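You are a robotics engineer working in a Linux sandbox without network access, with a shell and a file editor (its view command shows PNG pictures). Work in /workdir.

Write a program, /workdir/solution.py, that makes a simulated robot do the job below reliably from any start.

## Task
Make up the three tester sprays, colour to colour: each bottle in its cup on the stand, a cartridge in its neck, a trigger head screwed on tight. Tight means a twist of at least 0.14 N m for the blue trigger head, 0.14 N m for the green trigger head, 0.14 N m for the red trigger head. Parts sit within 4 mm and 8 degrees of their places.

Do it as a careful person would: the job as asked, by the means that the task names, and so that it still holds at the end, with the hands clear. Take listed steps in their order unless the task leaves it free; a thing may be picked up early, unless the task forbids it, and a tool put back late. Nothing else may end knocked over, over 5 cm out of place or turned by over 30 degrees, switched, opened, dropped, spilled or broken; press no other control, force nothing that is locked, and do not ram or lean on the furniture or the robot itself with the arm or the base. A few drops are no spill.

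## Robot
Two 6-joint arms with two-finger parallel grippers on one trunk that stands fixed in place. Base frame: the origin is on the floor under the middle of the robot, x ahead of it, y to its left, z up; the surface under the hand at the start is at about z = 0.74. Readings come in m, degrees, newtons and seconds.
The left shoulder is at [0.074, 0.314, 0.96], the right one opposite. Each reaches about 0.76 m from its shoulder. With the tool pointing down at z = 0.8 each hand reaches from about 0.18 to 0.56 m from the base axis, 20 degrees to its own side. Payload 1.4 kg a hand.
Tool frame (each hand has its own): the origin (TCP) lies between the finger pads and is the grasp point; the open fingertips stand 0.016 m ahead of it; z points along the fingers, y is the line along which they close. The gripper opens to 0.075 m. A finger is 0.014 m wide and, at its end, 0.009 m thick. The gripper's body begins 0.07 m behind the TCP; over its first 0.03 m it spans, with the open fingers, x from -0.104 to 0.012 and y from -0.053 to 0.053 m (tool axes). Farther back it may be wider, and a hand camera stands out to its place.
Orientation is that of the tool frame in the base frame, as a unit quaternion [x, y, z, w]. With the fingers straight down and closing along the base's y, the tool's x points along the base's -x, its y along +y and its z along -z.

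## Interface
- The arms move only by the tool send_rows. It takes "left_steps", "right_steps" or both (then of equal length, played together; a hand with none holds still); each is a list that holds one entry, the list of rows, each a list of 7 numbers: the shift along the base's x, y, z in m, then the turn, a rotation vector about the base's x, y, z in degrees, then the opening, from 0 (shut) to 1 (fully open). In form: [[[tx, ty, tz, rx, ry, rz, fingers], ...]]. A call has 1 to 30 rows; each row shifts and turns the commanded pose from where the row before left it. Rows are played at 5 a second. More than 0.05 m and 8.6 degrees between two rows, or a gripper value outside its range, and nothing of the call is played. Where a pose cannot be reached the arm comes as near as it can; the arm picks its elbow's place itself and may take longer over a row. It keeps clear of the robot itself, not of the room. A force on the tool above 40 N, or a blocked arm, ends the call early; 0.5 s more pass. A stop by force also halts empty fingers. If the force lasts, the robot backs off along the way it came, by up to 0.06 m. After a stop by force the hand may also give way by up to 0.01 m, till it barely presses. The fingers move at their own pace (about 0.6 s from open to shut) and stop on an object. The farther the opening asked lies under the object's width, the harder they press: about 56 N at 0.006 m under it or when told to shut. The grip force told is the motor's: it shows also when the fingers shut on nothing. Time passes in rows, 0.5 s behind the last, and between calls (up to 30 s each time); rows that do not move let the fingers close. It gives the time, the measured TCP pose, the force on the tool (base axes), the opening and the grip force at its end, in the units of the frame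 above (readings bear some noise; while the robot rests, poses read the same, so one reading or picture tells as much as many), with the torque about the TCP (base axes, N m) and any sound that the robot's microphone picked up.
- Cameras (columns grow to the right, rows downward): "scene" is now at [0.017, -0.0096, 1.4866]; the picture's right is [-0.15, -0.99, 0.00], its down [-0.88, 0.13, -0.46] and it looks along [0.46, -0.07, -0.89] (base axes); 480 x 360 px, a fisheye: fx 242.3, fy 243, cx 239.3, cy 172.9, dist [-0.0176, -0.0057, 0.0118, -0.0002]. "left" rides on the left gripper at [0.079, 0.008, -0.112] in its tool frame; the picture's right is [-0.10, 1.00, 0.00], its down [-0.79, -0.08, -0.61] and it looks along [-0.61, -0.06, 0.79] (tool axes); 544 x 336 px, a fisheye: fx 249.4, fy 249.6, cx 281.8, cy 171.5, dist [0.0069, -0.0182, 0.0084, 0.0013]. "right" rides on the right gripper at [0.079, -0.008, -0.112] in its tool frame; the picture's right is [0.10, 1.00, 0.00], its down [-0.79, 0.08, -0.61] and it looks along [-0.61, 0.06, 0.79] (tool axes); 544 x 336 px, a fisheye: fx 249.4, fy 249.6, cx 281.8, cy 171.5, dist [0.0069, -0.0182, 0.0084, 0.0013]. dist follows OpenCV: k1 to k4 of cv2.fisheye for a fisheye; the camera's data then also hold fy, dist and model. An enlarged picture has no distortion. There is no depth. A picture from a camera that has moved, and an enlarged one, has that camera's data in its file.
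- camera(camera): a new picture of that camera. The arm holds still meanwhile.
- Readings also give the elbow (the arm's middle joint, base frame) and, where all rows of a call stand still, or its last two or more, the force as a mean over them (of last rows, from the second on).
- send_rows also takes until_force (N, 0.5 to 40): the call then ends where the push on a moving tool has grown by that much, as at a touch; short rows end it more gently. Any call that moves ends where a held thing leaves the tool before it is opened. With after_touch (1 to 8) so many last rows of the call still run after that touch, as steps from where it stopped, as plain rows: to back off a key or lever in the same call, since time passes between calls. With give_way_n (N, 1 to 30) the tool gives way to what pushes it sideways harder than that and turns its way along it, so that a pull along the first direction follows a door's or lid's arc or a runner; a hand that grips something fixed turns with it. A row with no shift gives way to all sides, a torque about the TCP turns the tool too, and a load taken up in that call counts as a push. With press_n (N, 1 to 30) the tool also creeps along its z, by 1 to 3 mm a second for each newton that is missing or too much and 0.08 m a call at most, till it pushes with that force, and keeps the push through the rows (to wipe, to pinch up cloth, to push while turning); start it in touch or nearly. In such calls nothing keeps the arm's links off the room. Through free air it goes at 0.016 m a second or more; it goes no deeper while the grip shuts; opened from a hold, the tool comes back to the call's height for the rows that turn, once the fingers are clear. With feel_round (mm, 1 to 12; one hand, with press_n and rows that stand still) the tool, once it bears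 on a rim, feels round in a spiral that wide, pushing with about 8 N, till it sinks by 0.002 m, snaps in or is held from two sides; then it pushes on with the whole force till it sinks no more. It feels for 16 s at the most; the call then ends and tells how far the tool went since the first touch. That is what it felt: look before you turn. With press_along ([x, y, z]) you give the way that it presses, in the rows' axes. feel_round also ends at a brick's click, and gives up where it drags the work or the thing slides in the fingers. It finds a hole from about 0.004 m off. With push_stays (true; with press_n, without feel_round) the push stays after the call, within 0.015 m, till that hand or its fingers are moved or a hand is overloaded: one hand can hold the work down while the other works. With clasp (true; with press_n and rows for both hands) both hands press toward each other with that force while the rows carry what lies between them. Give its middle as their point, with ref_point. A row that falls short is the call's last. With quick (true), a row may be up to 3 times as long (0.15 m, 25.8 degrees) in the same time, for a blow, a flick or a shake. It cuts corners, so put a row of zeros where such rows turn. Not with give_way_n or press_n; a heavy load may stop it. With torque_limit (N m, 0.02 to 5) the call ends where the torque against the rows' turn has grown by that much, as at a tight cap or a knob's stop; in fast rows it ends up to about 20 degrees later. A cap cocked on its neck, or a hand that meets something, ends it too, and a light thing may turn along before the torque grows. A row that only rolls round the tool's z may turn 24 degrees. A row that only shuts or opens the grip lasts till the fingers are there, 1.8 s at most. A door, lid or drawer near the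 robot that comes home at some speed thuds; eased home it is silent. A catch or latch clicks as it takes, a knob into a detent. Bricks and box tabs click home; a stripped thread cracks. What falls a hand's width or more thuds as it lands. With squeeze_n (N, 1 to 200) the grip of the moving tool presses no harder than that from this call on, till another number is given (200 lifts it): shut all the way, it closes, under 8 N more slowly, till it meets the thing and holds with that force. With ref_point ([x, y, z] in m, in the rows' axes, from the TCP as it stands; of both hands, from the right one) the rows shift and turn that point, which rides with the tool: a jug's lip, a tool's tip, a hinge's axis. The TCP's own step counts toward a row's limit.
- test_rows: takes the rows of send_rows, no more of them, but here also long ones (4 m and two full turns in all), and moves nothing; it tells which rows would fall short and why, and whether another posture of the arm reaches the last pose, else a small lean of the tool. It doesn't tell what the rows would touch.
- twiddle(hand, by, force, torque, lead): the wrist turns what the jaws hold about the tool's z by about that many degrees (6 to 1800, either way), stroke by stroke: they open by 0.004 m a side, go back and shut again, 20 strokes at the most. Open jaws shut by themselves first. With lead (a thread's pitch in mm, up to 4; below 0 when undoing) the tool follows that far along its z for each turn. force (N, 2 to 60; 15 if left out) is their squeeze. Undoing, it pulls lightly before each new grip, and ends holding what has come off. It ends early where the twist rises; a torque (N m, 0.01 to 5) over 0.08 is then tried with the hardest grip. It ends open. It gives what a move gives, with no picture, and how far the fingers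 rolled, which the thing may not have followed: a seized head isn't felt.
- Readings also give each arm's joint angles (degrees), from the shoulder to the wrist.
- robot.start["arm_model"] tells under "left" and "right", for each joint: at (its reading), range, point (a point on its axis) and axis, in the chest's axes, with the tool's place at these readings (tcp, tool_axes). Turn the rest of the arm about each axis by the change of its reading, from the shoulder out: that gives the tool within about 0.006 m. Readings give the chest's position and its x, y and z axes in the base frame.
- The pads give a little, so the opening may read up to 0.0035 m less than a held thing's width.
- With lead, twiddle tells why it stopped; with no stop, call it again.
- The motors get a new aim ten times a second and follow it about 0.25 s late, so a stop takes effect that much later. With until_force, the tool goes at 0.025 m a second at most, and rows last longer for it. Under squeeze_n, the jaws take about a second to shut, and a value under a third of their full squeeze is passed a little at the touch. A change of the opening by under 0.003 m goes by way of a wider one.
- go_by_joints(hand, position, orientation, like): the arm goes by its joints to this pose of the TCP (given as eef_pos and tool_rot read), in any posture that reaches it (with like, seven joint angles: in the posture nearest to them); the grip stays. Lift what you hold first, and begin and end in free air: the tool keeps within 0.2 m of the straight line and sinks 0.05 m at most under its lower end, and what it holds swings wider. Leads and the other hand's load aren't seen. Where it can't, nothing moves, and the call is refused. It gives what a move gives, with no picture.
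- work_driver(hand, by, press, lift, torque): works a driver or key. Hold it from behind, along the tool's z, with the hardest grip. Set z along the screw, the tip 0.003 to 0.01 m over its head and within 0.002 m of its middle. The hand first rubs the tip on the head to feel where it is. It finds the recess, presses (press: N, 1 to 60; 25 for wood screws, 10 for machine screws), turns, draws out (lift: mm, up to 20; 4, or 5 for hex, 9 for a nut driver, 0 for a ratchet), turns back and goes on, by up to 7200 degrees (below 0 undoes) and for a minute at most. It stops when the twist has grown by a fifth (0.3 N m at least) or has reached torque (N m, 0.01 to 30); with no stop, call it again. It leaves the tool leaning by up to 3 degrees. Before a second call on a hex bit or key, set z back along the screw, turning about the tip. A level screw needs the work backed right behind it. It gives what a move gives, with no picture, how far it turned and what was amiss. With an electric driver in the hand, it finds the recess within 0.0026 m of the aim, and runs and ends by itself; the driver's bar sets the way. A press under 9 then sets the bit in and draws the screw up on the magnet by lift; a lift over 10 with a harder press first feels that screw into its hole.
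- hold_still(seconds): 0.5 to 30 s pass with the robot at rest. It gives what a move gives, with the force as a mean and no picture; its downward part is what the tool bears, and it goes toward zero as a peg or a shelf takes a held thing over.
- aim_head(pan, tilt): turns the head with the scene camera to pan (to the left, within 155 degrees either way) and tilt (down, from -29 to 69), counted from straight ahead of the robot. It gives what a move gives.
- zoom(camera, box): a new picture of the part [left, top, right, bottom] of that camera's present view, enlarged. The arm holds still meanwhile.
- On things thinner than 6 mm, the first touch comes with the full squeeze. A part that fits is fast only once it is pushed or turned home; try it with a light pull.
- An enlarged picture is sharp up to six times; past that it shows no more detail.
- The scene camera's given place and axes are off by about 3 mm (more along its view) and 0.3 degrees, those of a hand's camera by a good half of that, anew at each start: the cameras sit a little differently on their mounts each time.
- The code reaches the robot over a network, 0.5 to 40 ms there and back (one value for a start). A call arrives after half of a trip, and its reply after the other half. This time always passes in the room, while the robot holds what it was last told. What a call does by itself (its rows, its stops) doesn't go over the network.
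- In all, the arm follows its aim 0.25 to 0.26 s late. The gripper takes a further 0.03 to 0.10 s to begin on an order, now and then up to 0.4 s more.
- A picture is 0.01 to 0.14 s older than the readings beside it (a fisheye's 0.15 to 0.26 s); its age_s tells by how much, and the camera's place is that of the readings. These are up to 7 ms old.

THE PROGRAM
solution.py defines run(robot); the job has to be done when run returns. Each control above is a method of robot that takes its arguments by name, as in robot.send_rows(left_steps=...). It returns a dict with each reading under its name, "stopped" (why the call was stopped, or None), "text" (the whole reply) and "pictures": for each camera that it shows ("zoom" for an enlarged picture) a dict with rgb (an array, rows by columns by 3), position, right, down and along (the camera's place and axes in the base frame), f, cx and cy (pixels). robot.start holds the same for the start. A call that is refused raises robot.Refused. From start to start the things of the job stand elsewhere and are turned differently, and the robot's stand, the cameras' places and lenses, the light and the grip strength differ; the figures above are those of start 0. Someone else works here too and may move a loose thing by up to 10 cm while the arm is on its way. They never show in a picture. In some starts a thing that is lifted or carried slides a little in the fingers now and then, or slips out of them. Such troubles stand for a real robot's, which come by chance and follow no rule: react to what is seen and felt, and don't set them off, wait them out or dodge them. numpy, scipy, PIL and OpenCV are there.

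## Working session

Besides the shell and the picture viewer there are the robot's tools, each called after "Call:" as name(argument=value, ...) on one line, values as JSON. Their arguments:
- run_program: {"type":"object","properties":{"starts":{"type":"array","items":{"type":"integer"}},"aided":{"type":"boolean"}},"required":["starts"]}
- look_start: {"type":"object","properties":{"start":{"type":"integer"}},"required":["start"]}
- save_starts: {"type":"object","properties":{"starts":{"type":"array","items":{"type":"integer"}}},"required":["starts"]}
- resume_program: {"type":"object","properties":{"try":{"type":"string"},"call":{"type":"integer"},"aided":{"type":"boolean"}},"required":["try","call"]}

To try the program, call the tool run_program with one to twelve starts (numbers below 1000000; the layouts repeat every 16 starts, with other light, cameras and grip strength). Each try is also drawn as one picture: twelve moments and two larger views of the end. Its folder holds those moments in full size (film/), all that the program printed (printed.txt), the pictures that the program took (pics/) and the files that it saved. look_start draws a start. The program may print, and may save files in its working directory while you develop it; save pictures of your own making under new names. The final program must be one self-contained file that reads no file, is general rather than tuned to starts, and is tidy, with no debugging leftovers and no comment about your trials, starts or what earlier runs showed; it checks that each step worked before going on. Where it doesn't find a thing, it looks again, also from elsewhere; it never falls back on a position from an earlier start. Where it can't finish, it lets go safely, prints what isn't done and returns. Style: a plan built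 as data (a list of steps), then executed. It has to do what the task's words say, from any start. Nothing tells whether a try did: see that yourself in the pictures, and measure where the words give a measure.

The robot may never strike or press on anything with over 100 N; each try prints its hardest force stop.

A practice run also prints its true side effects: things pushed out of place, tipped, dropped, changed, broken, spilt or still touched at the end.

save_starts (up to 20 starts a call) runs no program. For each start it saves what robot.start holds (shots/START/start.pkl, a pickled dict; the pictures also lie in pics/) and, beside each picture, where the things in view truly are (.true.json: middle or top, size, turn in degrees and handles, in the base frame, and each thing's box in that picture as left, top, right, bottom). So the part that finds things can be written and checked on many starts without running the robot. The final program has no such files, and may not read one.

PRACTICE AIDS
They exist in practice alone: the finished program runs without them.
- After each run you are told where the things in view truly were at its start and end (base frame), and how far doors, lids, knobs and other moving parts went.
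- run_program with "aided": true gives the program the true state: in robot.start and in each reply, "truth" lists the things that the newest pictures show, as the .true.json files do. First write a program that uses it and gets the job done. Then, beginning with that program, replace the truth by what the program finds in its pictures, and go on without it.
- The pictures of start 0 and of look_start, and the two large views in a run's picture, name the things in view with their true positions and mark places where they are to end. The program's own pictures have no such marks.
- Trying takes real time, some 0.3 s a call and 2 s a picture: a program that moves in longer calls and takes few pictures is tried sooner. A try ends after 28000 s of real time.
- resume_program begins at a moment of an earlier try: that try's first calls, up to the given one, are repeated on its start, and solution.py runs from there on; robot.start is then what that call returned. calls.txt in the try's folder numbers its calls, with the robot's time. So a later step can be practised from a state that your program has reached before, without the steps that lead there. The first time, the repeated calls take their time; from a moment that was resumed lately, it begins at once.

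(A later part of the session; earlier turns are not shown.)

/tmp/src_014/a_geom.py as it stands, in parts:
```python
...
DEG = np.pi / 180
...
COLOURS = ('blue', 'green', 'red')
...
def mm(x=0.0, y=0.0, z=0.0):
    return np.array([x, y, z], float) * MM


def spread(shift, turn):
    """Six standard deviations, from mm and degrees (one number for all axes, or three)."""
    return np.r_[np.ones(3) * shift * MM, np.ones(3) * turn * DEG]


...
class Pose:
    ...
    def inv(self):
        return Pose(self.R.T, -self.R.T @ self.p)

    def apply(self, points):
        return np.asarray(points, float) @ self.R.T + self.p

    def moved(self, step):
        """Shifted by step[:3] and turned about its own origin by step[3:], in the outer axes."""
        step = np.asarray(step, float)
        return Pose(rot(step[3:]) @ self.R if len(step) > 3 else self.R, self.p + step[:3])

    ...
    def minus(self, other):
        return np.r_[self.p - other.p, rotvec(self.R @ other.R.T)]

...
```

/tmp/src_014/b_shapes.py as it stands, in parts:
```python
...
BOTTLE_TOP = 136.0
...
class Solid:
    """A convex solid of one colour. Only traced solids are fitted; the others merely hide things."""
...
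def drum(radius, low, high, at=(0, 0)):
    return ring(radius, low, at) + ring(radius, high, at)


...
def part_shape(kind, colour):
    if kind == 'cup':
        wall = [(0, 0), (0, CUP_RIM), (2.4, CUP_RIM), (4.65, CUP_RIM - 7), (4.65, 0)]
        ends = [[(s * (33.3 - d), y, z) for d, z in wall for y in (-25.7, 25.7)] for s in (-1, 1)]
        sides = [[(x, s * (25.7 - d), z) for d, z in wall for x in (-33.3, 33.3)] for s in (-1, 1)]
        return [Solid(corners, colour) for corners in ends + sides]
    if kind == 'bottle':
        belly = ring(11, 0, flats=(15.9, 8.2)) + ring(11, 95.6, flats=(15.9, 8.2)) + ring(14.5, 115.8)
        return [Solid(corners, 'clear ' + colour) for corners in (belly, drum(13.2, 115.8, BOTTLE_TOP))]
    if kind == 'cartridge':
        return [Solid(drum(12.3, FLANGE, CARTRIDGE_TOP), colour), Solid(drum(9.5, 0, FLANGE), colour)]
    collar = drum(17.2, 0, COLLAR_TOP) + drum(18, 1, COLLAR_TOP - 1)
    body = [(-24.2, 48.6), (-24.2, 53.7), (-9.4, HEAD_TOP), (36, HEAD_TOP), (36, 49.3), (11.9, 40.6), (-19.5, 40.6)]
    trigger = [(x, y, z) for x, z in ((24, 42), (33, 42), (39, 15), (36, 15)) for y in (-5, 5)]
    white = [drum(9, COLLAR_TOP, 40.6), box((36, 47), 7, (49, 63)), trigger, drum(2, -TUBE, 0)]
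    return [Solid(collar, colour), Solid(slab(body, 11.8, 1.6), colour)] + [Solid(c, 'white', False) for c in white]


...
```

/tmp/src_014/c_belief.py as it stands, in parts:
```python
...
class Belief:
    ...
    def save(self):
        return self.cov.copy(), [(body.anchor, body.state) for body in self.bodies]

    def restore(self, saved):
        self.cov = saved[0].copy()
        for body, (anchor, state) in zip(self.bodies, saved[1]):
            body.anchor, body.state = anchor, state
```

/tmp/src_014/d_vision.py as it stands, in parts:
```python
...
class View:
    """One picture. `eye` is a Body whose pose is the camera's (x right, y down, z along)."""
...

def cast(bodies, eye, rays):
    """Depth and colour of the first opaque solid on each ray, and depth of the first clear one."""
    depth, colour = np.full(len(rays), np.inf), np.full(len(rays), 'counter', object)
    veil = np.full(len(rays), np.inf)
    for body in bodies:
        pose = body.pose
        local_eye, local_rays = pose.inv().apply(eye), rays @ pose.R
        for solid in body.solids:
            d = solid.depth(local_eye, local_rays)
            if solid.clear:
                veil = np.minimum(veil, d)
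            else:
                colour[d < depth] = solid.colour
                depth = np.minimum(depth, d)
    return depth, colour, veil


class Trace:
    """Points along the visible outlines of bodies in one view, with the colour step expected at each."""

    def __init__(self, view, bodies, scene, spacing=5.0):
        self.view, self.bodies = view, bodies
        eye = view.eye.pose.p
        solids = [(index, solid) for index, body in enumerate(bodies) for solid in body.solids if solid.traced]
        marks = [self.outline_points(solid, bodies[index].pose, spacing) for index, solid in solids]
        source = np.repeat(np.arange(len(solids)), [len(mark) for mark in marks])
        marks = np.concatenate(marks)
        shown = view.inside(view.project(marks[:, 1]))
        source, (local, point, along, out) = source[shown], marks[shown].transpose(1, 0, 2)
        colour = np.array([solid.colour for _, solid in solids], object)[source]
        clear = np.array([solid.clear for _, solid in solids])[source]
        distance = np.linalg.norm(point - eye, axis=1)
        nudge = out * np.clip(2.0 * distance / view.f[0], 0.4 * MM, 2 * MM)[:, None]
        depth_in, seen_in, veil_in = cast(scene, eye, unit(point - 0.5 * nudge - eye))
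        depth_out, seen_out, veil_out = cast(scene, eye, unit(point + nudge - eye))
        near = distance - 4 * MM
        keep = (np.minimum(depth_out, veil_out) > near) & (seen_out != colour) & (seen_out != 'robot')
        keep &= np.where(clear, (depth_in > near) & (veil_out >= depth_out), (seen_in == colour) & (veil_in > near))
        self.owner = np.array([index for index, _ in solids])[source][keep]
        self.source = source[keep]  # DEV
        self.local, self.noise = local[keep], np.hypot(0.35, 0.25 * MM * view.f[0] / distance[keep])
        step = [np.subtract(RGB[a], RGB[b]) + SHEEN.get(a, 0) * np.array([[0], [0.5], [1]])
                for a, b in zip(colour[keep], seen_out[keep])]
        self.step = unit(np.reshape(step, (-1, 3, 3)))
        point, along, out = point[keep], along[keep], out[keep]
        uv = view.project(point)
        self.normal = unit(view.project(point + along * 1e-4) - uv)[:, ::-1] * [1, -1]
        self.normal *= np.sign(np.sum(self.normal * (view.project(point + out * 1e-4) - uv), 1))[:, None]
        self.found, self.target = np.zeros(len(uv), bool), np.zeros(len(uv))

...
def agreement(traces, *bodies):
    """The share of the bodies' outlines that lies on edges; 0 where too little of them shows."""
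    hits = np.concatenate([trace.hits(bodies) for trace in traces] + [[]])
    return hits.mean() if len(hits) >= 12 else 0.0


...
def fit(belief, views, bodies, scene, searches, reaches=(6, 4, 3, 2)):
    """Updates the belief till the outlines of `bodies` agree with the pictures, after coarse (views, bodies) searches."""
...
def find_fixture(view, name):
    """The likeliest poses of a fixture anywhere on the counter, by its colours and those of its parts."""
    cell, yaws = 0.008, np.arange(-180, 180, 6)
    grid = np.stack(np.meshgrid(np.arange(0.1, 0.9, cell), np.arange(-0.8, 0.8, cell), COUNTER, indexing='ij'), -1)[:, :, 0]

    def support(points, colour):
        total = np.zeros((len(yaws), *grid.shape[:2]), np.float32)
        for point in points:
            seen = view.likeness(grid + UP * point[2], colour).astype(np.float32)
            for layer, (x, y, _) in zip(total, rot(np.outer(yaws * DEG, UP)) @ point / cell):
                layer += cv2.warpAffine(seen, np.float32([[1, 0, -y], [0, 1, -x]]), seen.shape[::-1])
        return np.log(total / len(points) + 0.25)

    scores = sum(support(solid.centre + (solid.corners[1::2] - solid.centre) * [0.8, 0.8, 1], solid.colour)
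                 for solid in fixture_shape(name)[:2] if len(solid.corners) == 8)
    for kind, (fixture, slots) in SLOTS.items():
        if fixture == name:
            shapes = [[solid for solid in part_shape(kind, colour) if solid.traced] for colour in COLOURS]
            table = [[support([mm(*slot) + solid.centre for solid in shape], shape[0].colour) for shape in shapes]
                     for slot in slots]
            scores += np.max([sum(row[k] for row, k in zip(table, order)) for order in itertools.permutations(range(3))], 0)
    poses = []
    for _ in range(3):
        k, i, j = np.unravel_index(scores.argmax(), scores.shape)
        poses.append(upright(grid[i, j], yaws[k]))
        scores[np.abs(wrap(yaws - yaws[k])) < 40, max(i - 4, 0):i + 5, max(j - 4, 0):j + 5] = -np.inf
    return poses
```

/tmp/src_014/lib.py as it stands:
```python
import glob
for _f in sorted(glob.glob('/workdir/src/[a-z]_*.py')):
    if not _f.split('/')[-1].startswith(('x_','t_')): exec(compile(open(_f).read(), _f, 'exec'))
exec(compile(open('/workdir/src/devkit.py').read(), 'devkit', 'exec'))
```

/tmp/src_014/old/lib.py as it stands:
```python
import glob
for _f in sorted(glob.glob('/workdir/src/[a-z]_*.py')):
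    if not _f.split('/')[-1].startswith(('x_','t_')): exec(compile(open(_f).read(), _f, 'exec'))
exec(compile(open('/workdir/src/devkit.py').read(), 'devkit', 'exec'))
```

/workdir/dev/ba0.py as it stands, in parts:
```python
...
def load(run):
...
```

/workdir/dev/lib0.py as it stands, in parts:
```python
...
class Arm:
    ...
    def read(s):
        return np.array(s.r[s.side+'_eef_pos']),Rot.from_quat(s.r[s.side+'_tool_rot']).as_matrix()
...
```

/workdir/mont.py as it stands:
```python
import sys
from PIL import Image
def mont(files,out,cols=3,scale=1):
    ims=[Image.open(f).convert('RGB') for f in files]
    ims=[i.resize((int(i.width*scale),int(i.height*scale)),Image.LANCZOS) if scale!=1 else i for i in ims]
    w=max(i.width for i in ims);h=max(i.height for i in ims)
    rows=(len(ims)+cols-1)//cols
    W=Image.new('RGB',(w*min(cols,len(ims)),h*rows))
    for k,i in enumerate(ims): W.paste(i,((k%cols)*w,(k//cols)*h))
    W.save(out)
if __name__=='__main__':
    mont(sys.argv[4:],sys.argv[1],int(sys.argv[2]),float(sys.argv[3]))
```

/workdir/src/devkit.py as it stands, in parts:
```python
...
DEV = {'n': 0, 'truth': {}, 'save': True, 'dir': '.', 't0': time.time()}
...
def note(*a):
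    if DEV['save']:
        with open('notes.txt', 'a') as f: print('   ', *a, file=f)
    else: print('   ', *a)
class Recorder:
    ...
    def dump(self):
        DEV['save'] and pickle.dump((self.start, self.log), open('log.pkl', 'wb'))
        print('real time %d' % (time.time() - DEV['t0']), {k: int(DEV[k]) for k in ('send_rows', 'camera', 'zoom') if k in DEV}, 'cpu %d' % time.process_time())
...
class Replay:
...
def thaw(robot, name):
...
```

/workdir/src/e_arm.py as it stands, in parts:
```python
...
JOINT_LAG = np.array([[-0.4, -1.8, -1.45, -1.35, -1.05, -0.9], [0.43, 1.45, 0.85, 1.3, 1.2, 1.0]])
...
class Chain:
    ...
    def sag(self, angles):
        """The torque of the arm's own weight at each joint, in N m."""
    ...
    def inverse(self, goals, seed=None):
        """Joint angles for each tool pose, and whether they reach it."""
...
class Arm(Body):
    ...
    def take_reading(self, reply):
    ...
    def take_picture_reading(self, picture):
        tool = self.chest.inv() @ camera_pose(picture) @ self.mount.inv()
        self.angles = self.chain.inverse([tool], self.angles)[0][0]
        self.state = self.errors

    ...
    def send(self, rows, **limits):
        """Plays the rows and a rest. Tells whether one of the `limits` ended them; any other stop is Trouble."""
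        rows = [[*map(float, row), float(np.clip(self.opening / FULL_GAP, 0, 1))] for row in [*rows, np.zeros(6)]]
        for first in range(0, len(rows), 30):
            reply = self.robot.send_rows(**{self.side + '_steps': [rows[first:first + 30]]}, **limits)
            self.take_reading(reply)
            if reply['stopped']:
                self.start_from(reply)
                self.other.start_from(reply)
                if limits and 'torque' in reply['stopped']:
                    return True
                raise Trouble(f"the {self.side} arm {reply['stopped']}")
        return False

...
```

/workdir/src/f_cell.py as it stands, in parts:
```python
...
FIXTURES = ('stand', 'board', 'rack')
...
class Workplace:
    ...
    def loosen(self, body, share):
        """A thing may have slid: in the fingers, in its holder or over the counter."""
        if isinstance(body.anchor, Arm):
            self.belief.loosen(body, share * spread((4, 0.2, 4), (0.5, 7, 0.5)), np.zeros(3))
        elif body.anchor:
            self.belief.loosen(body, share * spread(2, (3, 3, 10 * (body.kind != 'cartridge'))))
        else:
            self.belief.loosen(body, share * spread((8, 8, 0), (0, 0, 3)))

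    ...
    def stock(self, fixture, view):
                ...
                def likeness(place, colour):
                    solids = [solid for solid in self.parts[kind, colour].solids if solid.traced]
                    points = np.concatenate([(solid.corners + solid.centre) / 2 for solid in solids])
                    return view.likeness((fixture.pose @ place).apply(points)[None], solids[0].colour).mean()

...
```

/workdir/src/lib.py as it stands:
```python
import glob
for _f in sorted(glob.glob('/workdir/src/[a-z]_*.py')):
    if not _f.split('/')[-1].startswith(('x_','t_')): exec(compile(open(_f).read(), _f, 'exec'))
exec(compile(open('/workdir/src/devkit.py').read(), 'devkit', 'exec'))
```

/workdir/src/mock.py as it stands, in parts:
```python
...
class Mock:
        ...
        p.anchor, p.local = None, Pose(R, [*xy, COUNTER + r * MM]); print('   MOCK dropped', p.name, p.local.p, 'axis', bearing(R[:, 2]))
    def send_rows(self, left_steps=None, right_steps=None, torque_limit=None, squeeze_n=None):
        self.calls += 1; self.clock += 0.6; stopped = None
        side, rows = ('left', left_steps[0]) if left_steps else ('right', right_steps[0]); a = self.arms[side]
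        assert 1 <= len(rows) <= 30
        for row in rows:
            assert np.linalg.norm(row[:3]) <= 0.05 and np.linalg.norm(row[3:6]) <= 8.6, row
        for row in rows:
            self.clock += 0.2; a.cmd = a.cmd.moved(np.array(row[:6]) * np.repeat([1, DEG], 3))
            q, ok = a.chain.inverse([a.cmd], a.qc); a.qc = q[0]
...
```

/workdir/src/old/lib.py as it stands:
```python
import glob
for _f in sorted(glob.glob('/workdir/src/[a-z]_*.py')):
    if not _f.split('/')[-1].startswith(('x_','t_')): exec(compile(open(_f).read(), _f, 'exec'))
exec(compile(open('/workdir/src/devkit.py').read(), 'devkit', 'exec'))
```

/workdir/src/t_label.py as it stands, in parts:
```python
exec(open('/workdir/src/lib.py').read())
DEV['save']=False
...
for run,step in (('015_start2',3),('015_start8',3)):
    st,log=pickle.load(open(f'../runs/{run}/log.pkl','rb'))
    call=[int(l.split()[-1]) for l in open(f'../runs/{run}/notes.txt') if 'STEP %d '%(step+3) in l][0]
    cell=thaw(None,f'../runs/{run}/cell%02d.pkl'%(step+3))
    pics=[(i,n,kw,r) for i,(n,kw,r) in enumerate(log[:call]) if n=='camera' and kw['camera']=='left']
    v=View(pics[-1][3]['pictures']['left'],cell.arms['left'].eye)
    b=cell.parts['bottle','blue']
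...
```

View /tmp/a.png

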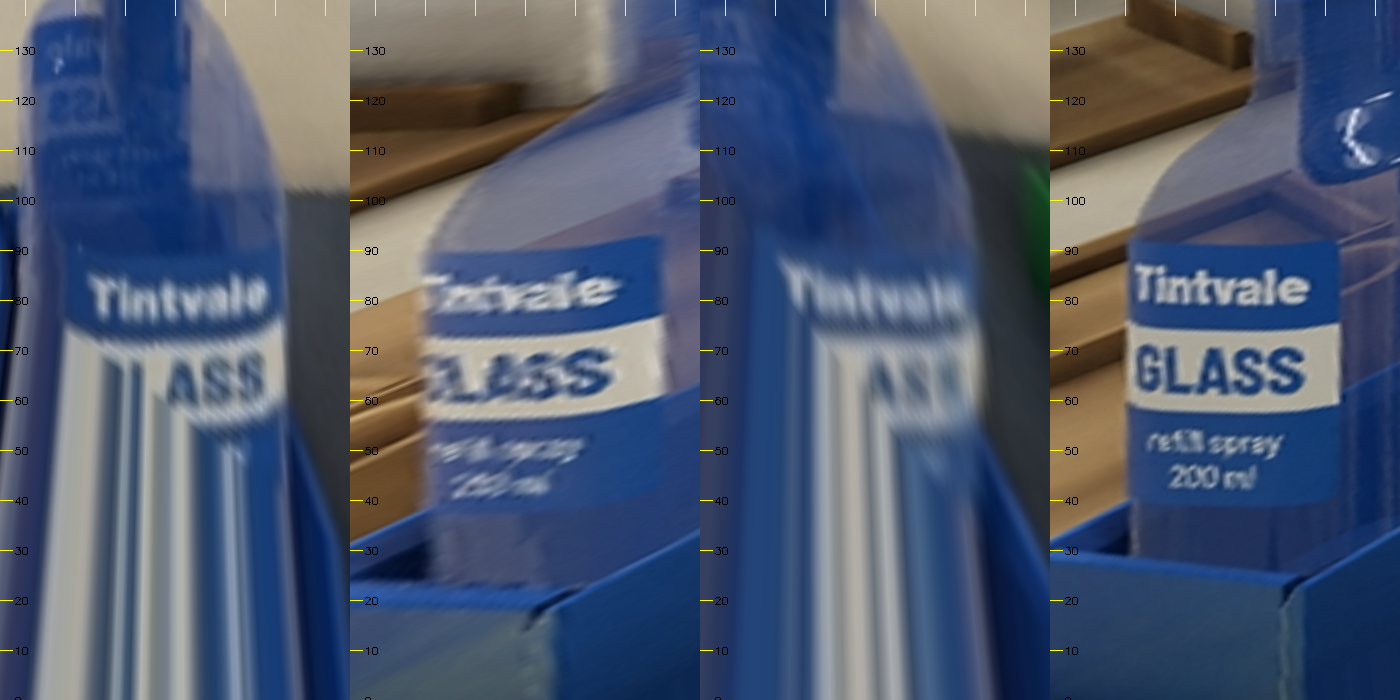

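```bash
cd /workdir/src; cat > ed.py <<'E'
def sub(f,a,b,n=1):
    s=open(f).read(); assert s.count(a)>=1,(f,a); open(f,'w').write(s.replace(a,b) if n==0 else s.replace(a,b,n))
def between(f,a,b,new):
    s=open(f).read(); i=s.index(a); j=s.index(b,i) if b else len(s); open(f,'w').write(s[:i]+new+s[j:])
E
python3 - <<'E'
from ed import *
sub('b_shapes.py',"""        return [Solid(corners, 'clear ' + colour) for corners in (belly, drum(13.2, 115.8, BOTTLE_TOP))]
""","""        curve = [(side * x, y) for x, y in ((21.2, 17.5), (16, 19.0), (7, 19.5)) for side in (-1, 1)]
        labels = [Solid([(x, side * y, z) for x, y in curve for z in heights], paint) for side in (-1, 1)
                  for heights, paint in (((39, 57.5), colour), ((57.5, 74.3), 'white'), ((74.3, 90), colour))]
        return [Solid(corners, 'clear ' + colour) for corners in (belly, drum(13.2, 115.8, BOTTLE_TOP))] + labels
""")
between('d_vision.py','def cast(','class Trace','''def cast(bodies, eye, rays):
    """For each ray: the depths of the first opaque and the first clear solid, and the colour of the nearer one."""
    depths, colours = np.full((2, len(rays)), np.inf), np.full((2, len(rays)), 'counter', object)
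    for body in bodies:
        pose = body.pose
        local_eye, local_rays = pose.inv().apply(eye), rays @ pose.R
        for solid in body.solids:
            depth, layer = solid.depth(local_eye, local_rays), int(solid.clear)
            colours[layer, depth < depths[layer]] = solid.colour
            depths[layer] = np.minimum(depths[layer], depth)
    return *depths, np.where(depths[1] < depths[0], colours[1], colours[0])


''')
sub('d_vision.py',"depth_in, seen_in, veil_in = cast","depth_in, veil_in, seen_in = cast")
sub('d_vision.py',"depth_out, seen_out, veil_out = cast","depth_out, veil_out, seen_out = cast")
sub('d_vision.py',"(seen_in == colour) & (veil_in > near))","seen_in == colour)")
sub('d_vision.py',"[mm(*slot) + solid.centre for solid in shape]","[mm(*slot) + solid.centre for solid in shape[:2]]")
sub('d_vision.py',"shapes = [[solid for solid in part_shape(kind, colour) if solid.traced] for colour in COLOURS]","shapes = [part_shape(kind, colour) for colour in COLOURS]")
sub('f_cell.py',"solids = [solid for solid in self.parts[kind, colour].solids if solid.traced]","solids = self.parts[kind, colour].solids[:2]")
sub('f_cell.py',"spread(2, (3, 3, 10 * (body.kind != 'cartridge')))","spread(2, (2, 2, 10 if body.kind == 'head' else 1))")
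E
cat > t_replay.py <<'E'
exec(open('/workdir/src/lib.py').read())
run=sys.argv[1]; steps=list(map(int,sys.argv[2:])); d='/tmp/rp_'+run; os.makedirs(d,exist_ok=True); os.chdir(d); open('notes.txt','w')
R=Replay(run)
marks={int(l.split()[1]):l.split() for l in open(f'/workdir/runs/{run}/notes.txt') if 'STEP' in l}
for k in steps:
    m=marks[k]; R.i=int(m[-1]); R.last=[r for n,_,r in R.log[:R.i] if n=='send_rows'][-1]
    for _,_,r in R.log[:R.i]: DEV['truth'].update({x['name']:x for t in [r.get('truth') or []] for x in (t['things'] if isinstance(t,dict) else t)})
    cell=thaw(R,f'/workdir/runs/{run}/cell%02d.pkl'%k); note(*m)
    end=int(marks[k+1][-1]) if k+1 in marks else len(R.log); full=R.log; R.log=full[:end]
    try: globals()[m[2]](cell,cell.parts[m[4],m[3]])
    except (Trouble,IndexError) as t: note('END',repr(t))
    R.log=full
E
export OMP_NUM_THREADS=1; python3 t_replay.py 015_start5 0 & python3 t_replay.py 015_start12 0 1; wait; for r in 5 12; do grep -E "STEP|confirm|moved|slid|seen|END" /tmp/rp_015_start$r/notes.txt | cut -c1-140 | head -$((r*2+4)); done
```

```text
    STEP 0 transfer red bottle clock 22.2 29.3 call 15
    confirm False [('board', 81), ('red bottle', 75)]
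    part moved by [ 1.27  3.97 -0.63 -0.66 -0.03 -0.37] [-7.   0.2 -0. ] dyaw -0 lean 0.1/0
    confirm False [('red bottle', 69)]
    confirm True [('red bottle', 76)]
    part moved by [-1.59  0.73 -0.16 -0.08 -0.31  0.2 ] [-7.   0.3 -0. ] dyaw -0 lean 0.1/0
    END Trouble('the fingers do not get down around the red bottle')
    STEP 0 transfer red bottle clock 21.4 28.6 call 15
    confirm False [('board', 77), ('red bottle', 71)]
    confirm True [('board', 75), ('red bottle', 67)]
    part moved by [-6.22 11.49  1.76 -1.38 -0.85  0.12] [-3.3  3.1 -0. ] dyaw -0 lean 0.1/0
    confirm False [('board', 37), ('red bottle', 28)]
    confirm True [('board', 81), ('red bottle', 83)]
    part moved by [ 3.06 -4.66 -0.9   0.77  0.57  0.8 ] [-7.7  1.3 -1.2] dyaw -1 lean 0.6/0
    confirm False [('red bottle', 73)]
    confirm True [('red bottle', 69)]
    part moved by [-1.77 -0.07  0.61  0.14 -0.4  -0.  ] [-7.8  1.3 -1. ] dyaw -1 lean 0.4/0
    confirm False [('stand', 76), ('red bottle', 78)]
    slid [-1.99 -1.48  0.82  0.41 -0.96 -0.37] gap 25.9 [-7.5  6.1 -1.7] dyaw -1 lean 1.6/1
    confirm False [('stand', 75), ('red bottle', 78)]
    slid [-0.27  0.18  0.66 -0.13 -0.34 -0.01] gap 25.8 [-4.8  3.5  0.2] dyaw -0 lean 1.0/0
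    confirm False [('stand', 74), ('red bottle', 82)]
    confirm True [('stand', 74), ('red bottle', 80)]
    slid [ 0.24  0.15 -0.19 -0.08  0.11 -0.  ] gap 25.8 [-5.6  3.1  0.5] dyaw -1 lean 0.3/1
    confirm False [('red bottle', 83)]
    seen [-0.11  0.25 -0.53] lean 0.2 yaw -1.1 [-5.   3.1 -0.5] dyaw -0 lean 0.2/0
    STEP 1 transfer green bottle clock 68.5 32.0 call 44
    confirm False [('board', 83), ('green bottle', 82)]
    part moved by [ 5.24 -3.47  1.05  0.53  0.45  0.18] [-3.   2.5 -0.1] dyaw -0 lean 0.1/0
    confirm False [('green bottle', 33)]
    confirm True [('green bottle', 82)]
    part moved by [-5.12  4.97  3.05 -0.85 -0.16  0.15] [-1.8  2.1 -1.6] dyaw -0 lean 0.5/0
    END Trouble('the left arm cannot reach [0.46 0.01 1.08]')
```

```bash
cd /workdir/src; cat > t_play.py <<'E'
exec(open('/workdir/src/lib.py').read())
DEV['save']=False
note=lambda *a:0; note_look=lambda *a:0
run=sys.argv[1]; st,log=pickle.load(open(f'../runs/{run}/log.pkl','rb'))
marks=[(int(l.split()[1]),int(l.split()[-1])) for l in open(f'../runs/{run}/notes.txt') if 'STEP' in l]
cell=thaw(None,f'../runs/{run}/cell%02d.pkl'%marks[-1][0]); final=cell.belief.save()
hist={s:[] for s in cell.arms}; out=[]; way={s:np.zeros(6) for s in cell.arms}; cmd={}; play={}; ref={}
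for s,a in cell.arms.items(): a.take_reading(st); cmd[s]=[a.chain.pose(a.angles),a.angles]; play[s]=a.angles.copy(); ref[s]=np.zeros(6)
for i,(n,kw,r) in enumerate(log):
    k=max([0]+[k for k,c in marks if c<=i])
    if n=='send_rows':
        s='left' if 'left_steps' in kw else 'right'; a=cell.arms[s]
        for w in np.array(kw[s+'_steps'][0]):
            cmd[s][0]=cmd[s][0].moved(w[:6]*np.repeat([1,DEG],3)); q=cmd[s][1]=a.chain.inverse([cmd[s][0]],cmd[s][1])[0][0]
            new=np.clip(play[s],q-JOINT_LAG[1],q-JOINT_LAG[0]); d=new-play[s]; play[s]=new; ref[s]=np.where(d*ref[s]<0,d,ref[s]+d)
        for b in cell.arms.values():
            b.take_reading(r)
            if r['stopped']: cmd[b.side]=[b.chain.pose(b.angles),b.angles]
        play[s]=a.angles.copy()
    if n=='camera' and kw['camera']!='scene':
        a=cell.arms[kw['camera']]; pic=r['pictures'][a.side]
        cell.belief.restore(final); a.take_picture_reading(pic)
        old=thaw(None,f'../runs/{run}/cell%02d.pkl'%k)
        for key,p in cell.parts.items():
            o=old.parts[key]
            if o.anchor.name in FIXTURES: p.anchor=cell.fixtures[o.anchor.name]; p.local=o.local
        cell.belief.cov*=0; a.state=a.errors*[[1],[1],[0]]; cell.belief.cov[a.slots[12:],a.slots[12:]]=0.8**2
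        v=View(pic,a.eye); B=[*cell.fixtures.values()]+[p for p in cell.parts.values() if p.kind=='cup']
        p0=a.pose
        tr=fit(cell.belief,[v],B,cell.things+[a],[([v],B)])
        out.append((i,a.side,a.angles.copy(),ref[a.side].copy(),a.errors[2].copy(),np.sqrt(np.diag(cell.belief.cov)[a.slots[12:]]),agreement(tr,*B),a.gap,a.pose.minus(p0)/spread(1,1),a.chain.sag(a.angles)))
pickle.dump(out,open(f'/tmp/play_{run}.pkl','wb'))
E
export OMP_NUM_THREADS=1 OPENBLAS_NUM_THREADS=1; time (for r in 1 2 6 8 15 12; do echo 015_start$r; done | xargs -P2 -n1 python3 t_play.py); cat > t_play2.py <<'E'
import pickle,numpy as np,glob
np.set_printoptions(precision=2,suppress=True,linewidth=200)
for f in sorted(glob.glob('/tmp/play_*.pkl')):
    O=pickle.load(open(f,'rb'))
    for s in ('left','right'):
        o=[x for x in O if x[1]==s and x[6]>0.65]
        if len(o)<8: continue
        ref,e,sd,d=(np.array([x[k] for x in o]) for k in (3,4,5,8))
        w=np.clip(ref/1.0,-1,1)
        b=[np.polyfit(w[:,j],e[:,j],1)[0] for j in range(6)]
        print(f[10:-4],s[0],len(o),'rms',e.std(0),'slope',np.array(b),'post',np.median(sd,0),'pose',d.std(0))
E
python3 t_play2.py
```

```text
015_start1 l 45 rms [0.23 0.16 0.2  0.38 0.27 0.42] slope [-0.17 -0.05 -0.03 -0.24 -0.2  -0.24] post [0.15 0.3  0.47 0.37 0.21 0.16] pose [1.76 1.59 1.43 0.24 0.37 0.52]
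015_start1 r 31 rms [0.2  0.24 0.25 0.28 0.23 0.31] slope [-0.06 -0.04  0.06 -0.09 -0.1  -0.16] post [0.21 0.38 0.55 0.42 0.29 0.23] pose [1.47 1.32 1.71 0.26 0.24 0.32]
015_start12 l 24 rms [0.22 0.3  0.43 0.4  0.26 0.3 ] slope [-0.13 -0.13 -0.05 -0.26 -0.1  -0.26] post [0.14 0.29 0.43 0.36 0.21 0.15] pose [1.71 2.43 2.74 0.43 0.53 0.39]
015_start15 l 45 rms [0.34 0.18 0.21 0.37 0.27 0.36] slope [-0.23 -0.08  0.02 -0.19 -0.18 -0.19] post [0.18 0.29 0.46 0.35 0.23 0.18] pose [1.8  2.28 2.18 0.32 0.39 0.39]
015_start15 r 27 rms [0.28 0.19 0.36 0.3  0.23 0.44] slope [-0.2  -0.01 -0.01 -0.19 -0.16 -0.38] post [0.19 0.36 0.52 0.37 0.24 0.2 ] pose [1.28 1.69 1.58 0.2  0.34 0.36]
015_start2 l 46 rms [0.19 0.16 0.19 0.29 0.23 0.29] slope [-0.1  -0.08 -0.01 -0.18 -0.15 -0.19] post [0.14 0.26 0.44 0.34 0.21 0.14] pose [1.36 1.43 1.02 0.21 0.25 0.41]
015_start2 r 27 rms [0.15 0.11 0.14 0.26 0.2  0.37] slope [ 0.   -0.03  0.02 -0.17 -0.16 -0.33] post [0.2  0.35 0.53 0.38 0.24 0.22] pose [0.89 1.34 1.26 0.22 0.27 0.37]
015_start6 l 49 rms [0.23 0.2  0.17 0.23 0.3  0.34] slope [-0.12 -0.14 -0.01 -0.16 -0.25 -0.21] post [0.14 0.28 0.47 0.36 0.23 0.15] pose [1.67 1.82 1.19 0.27 0.22 0.47]
015_start6 r 31 rms [0.12 0.18 0.26 0.27 0.22 0.3 ] slope [ 0.03  0.    0.04 -0.06 -0.07 -0.15] post [0.22 0.42 0.56 0.47 0.33 0.25] pose [1.29 1.17 1.75 0.22 0.23 0.31]
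015_start8 l 49 rms [0.26 0.19 0.17 0.3  0.22 0.33] slope [-0.22 -0.03  0.05 -0.16 -0.18 -0.23] post [0.14 0.28 0.46 0.34 0.2  0.17] pose [1.54 1.5  1.59 0.19 0.33 0.36]
015_start8 r 23 rms [0.15 0.16 0.19 0.33 0.23 0.42] slope [-0.09 -0.07  0.04 -0.2  -0.16 -0.28] post [0.18 0.37 0.56 0.39 0.26 0.2 ] pose [1.17 1.2  2.   0.28 0.35 0.42]
real	2m28.816s
user	4m13.140s
sys	0m5.795s
```

```bash
cd /workdir; head -14 runs/015_start12/notes.txt | cut -c1-140; python3 mont.py /tmp/a.png 3 0.95 /tmp/rp_015_start12/look00[134].jpg $(ls /tmp/rp_015_start12/look*.jpg | sed -n '12,14p'); grep look /tmp/rp_015_start12/notes.txt | cut -c1-100 | sed -n '1,4p;12,14p'
```

```text
    look 1 sceneZ+scene [] 18s
    stand [458.18   4.48 740.  ] -81.43651189719098 [-5.8  2.5  0.4] dyaw -0 lean 0.0/0
    look 2 sceneZ+scene [] 28s
    board [457.75 317.37 739.99] -90.32561628345209 
    look 3 sceneZ+scene [] 35s
    rack [ 442.11 -285.14  740.  ] -106.00540815511708 [-6.9  3.9  0. ] dyaw -0 lean 0.0/0
    look 4 left [rbot:26] 41s
    moved by [-1.53  5.1  -1.99 -2.08 -0.51 -1.67]
    look 5 left [gbot:68] 49s
    moved by [-3.39  0.72 -1.71  0.43  1.13  0.79]
    look 6 right [bcup:51] 58s
    moved by [-4.97  3.29 -0.18 -0.51  0.14 -1.98]
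    look 7 right [bcup:59] 68s
    moved by [-3.72 -2.64 -0.29 -0.35  0.94 -0.88]
    look 1 left [gbot:50] 2s
    look 2 left [gbot:52 rbot:67] 3s
    look 3 left [sta:20 rac:43 bcup:26 gcup:14 rcup:6 bbot:30 gbot:18 rbot:28 gcar:11 bhea:28 ghea:2
    look 4 left [sta:26 rac:44 bcup:13 gcup:13 rcup:25 gbot:45 bhea:28 ghea:13 rhea:38] 4s
    look 12 left [bbot:40] 12s
    look 13 left [sta:45 boa:10 rac:41 bcup:45 gcup:27 rcup:33 bbot:20 gbot:33 rcar:37] 13s
    look 14 left [rcup:64] 13s
```

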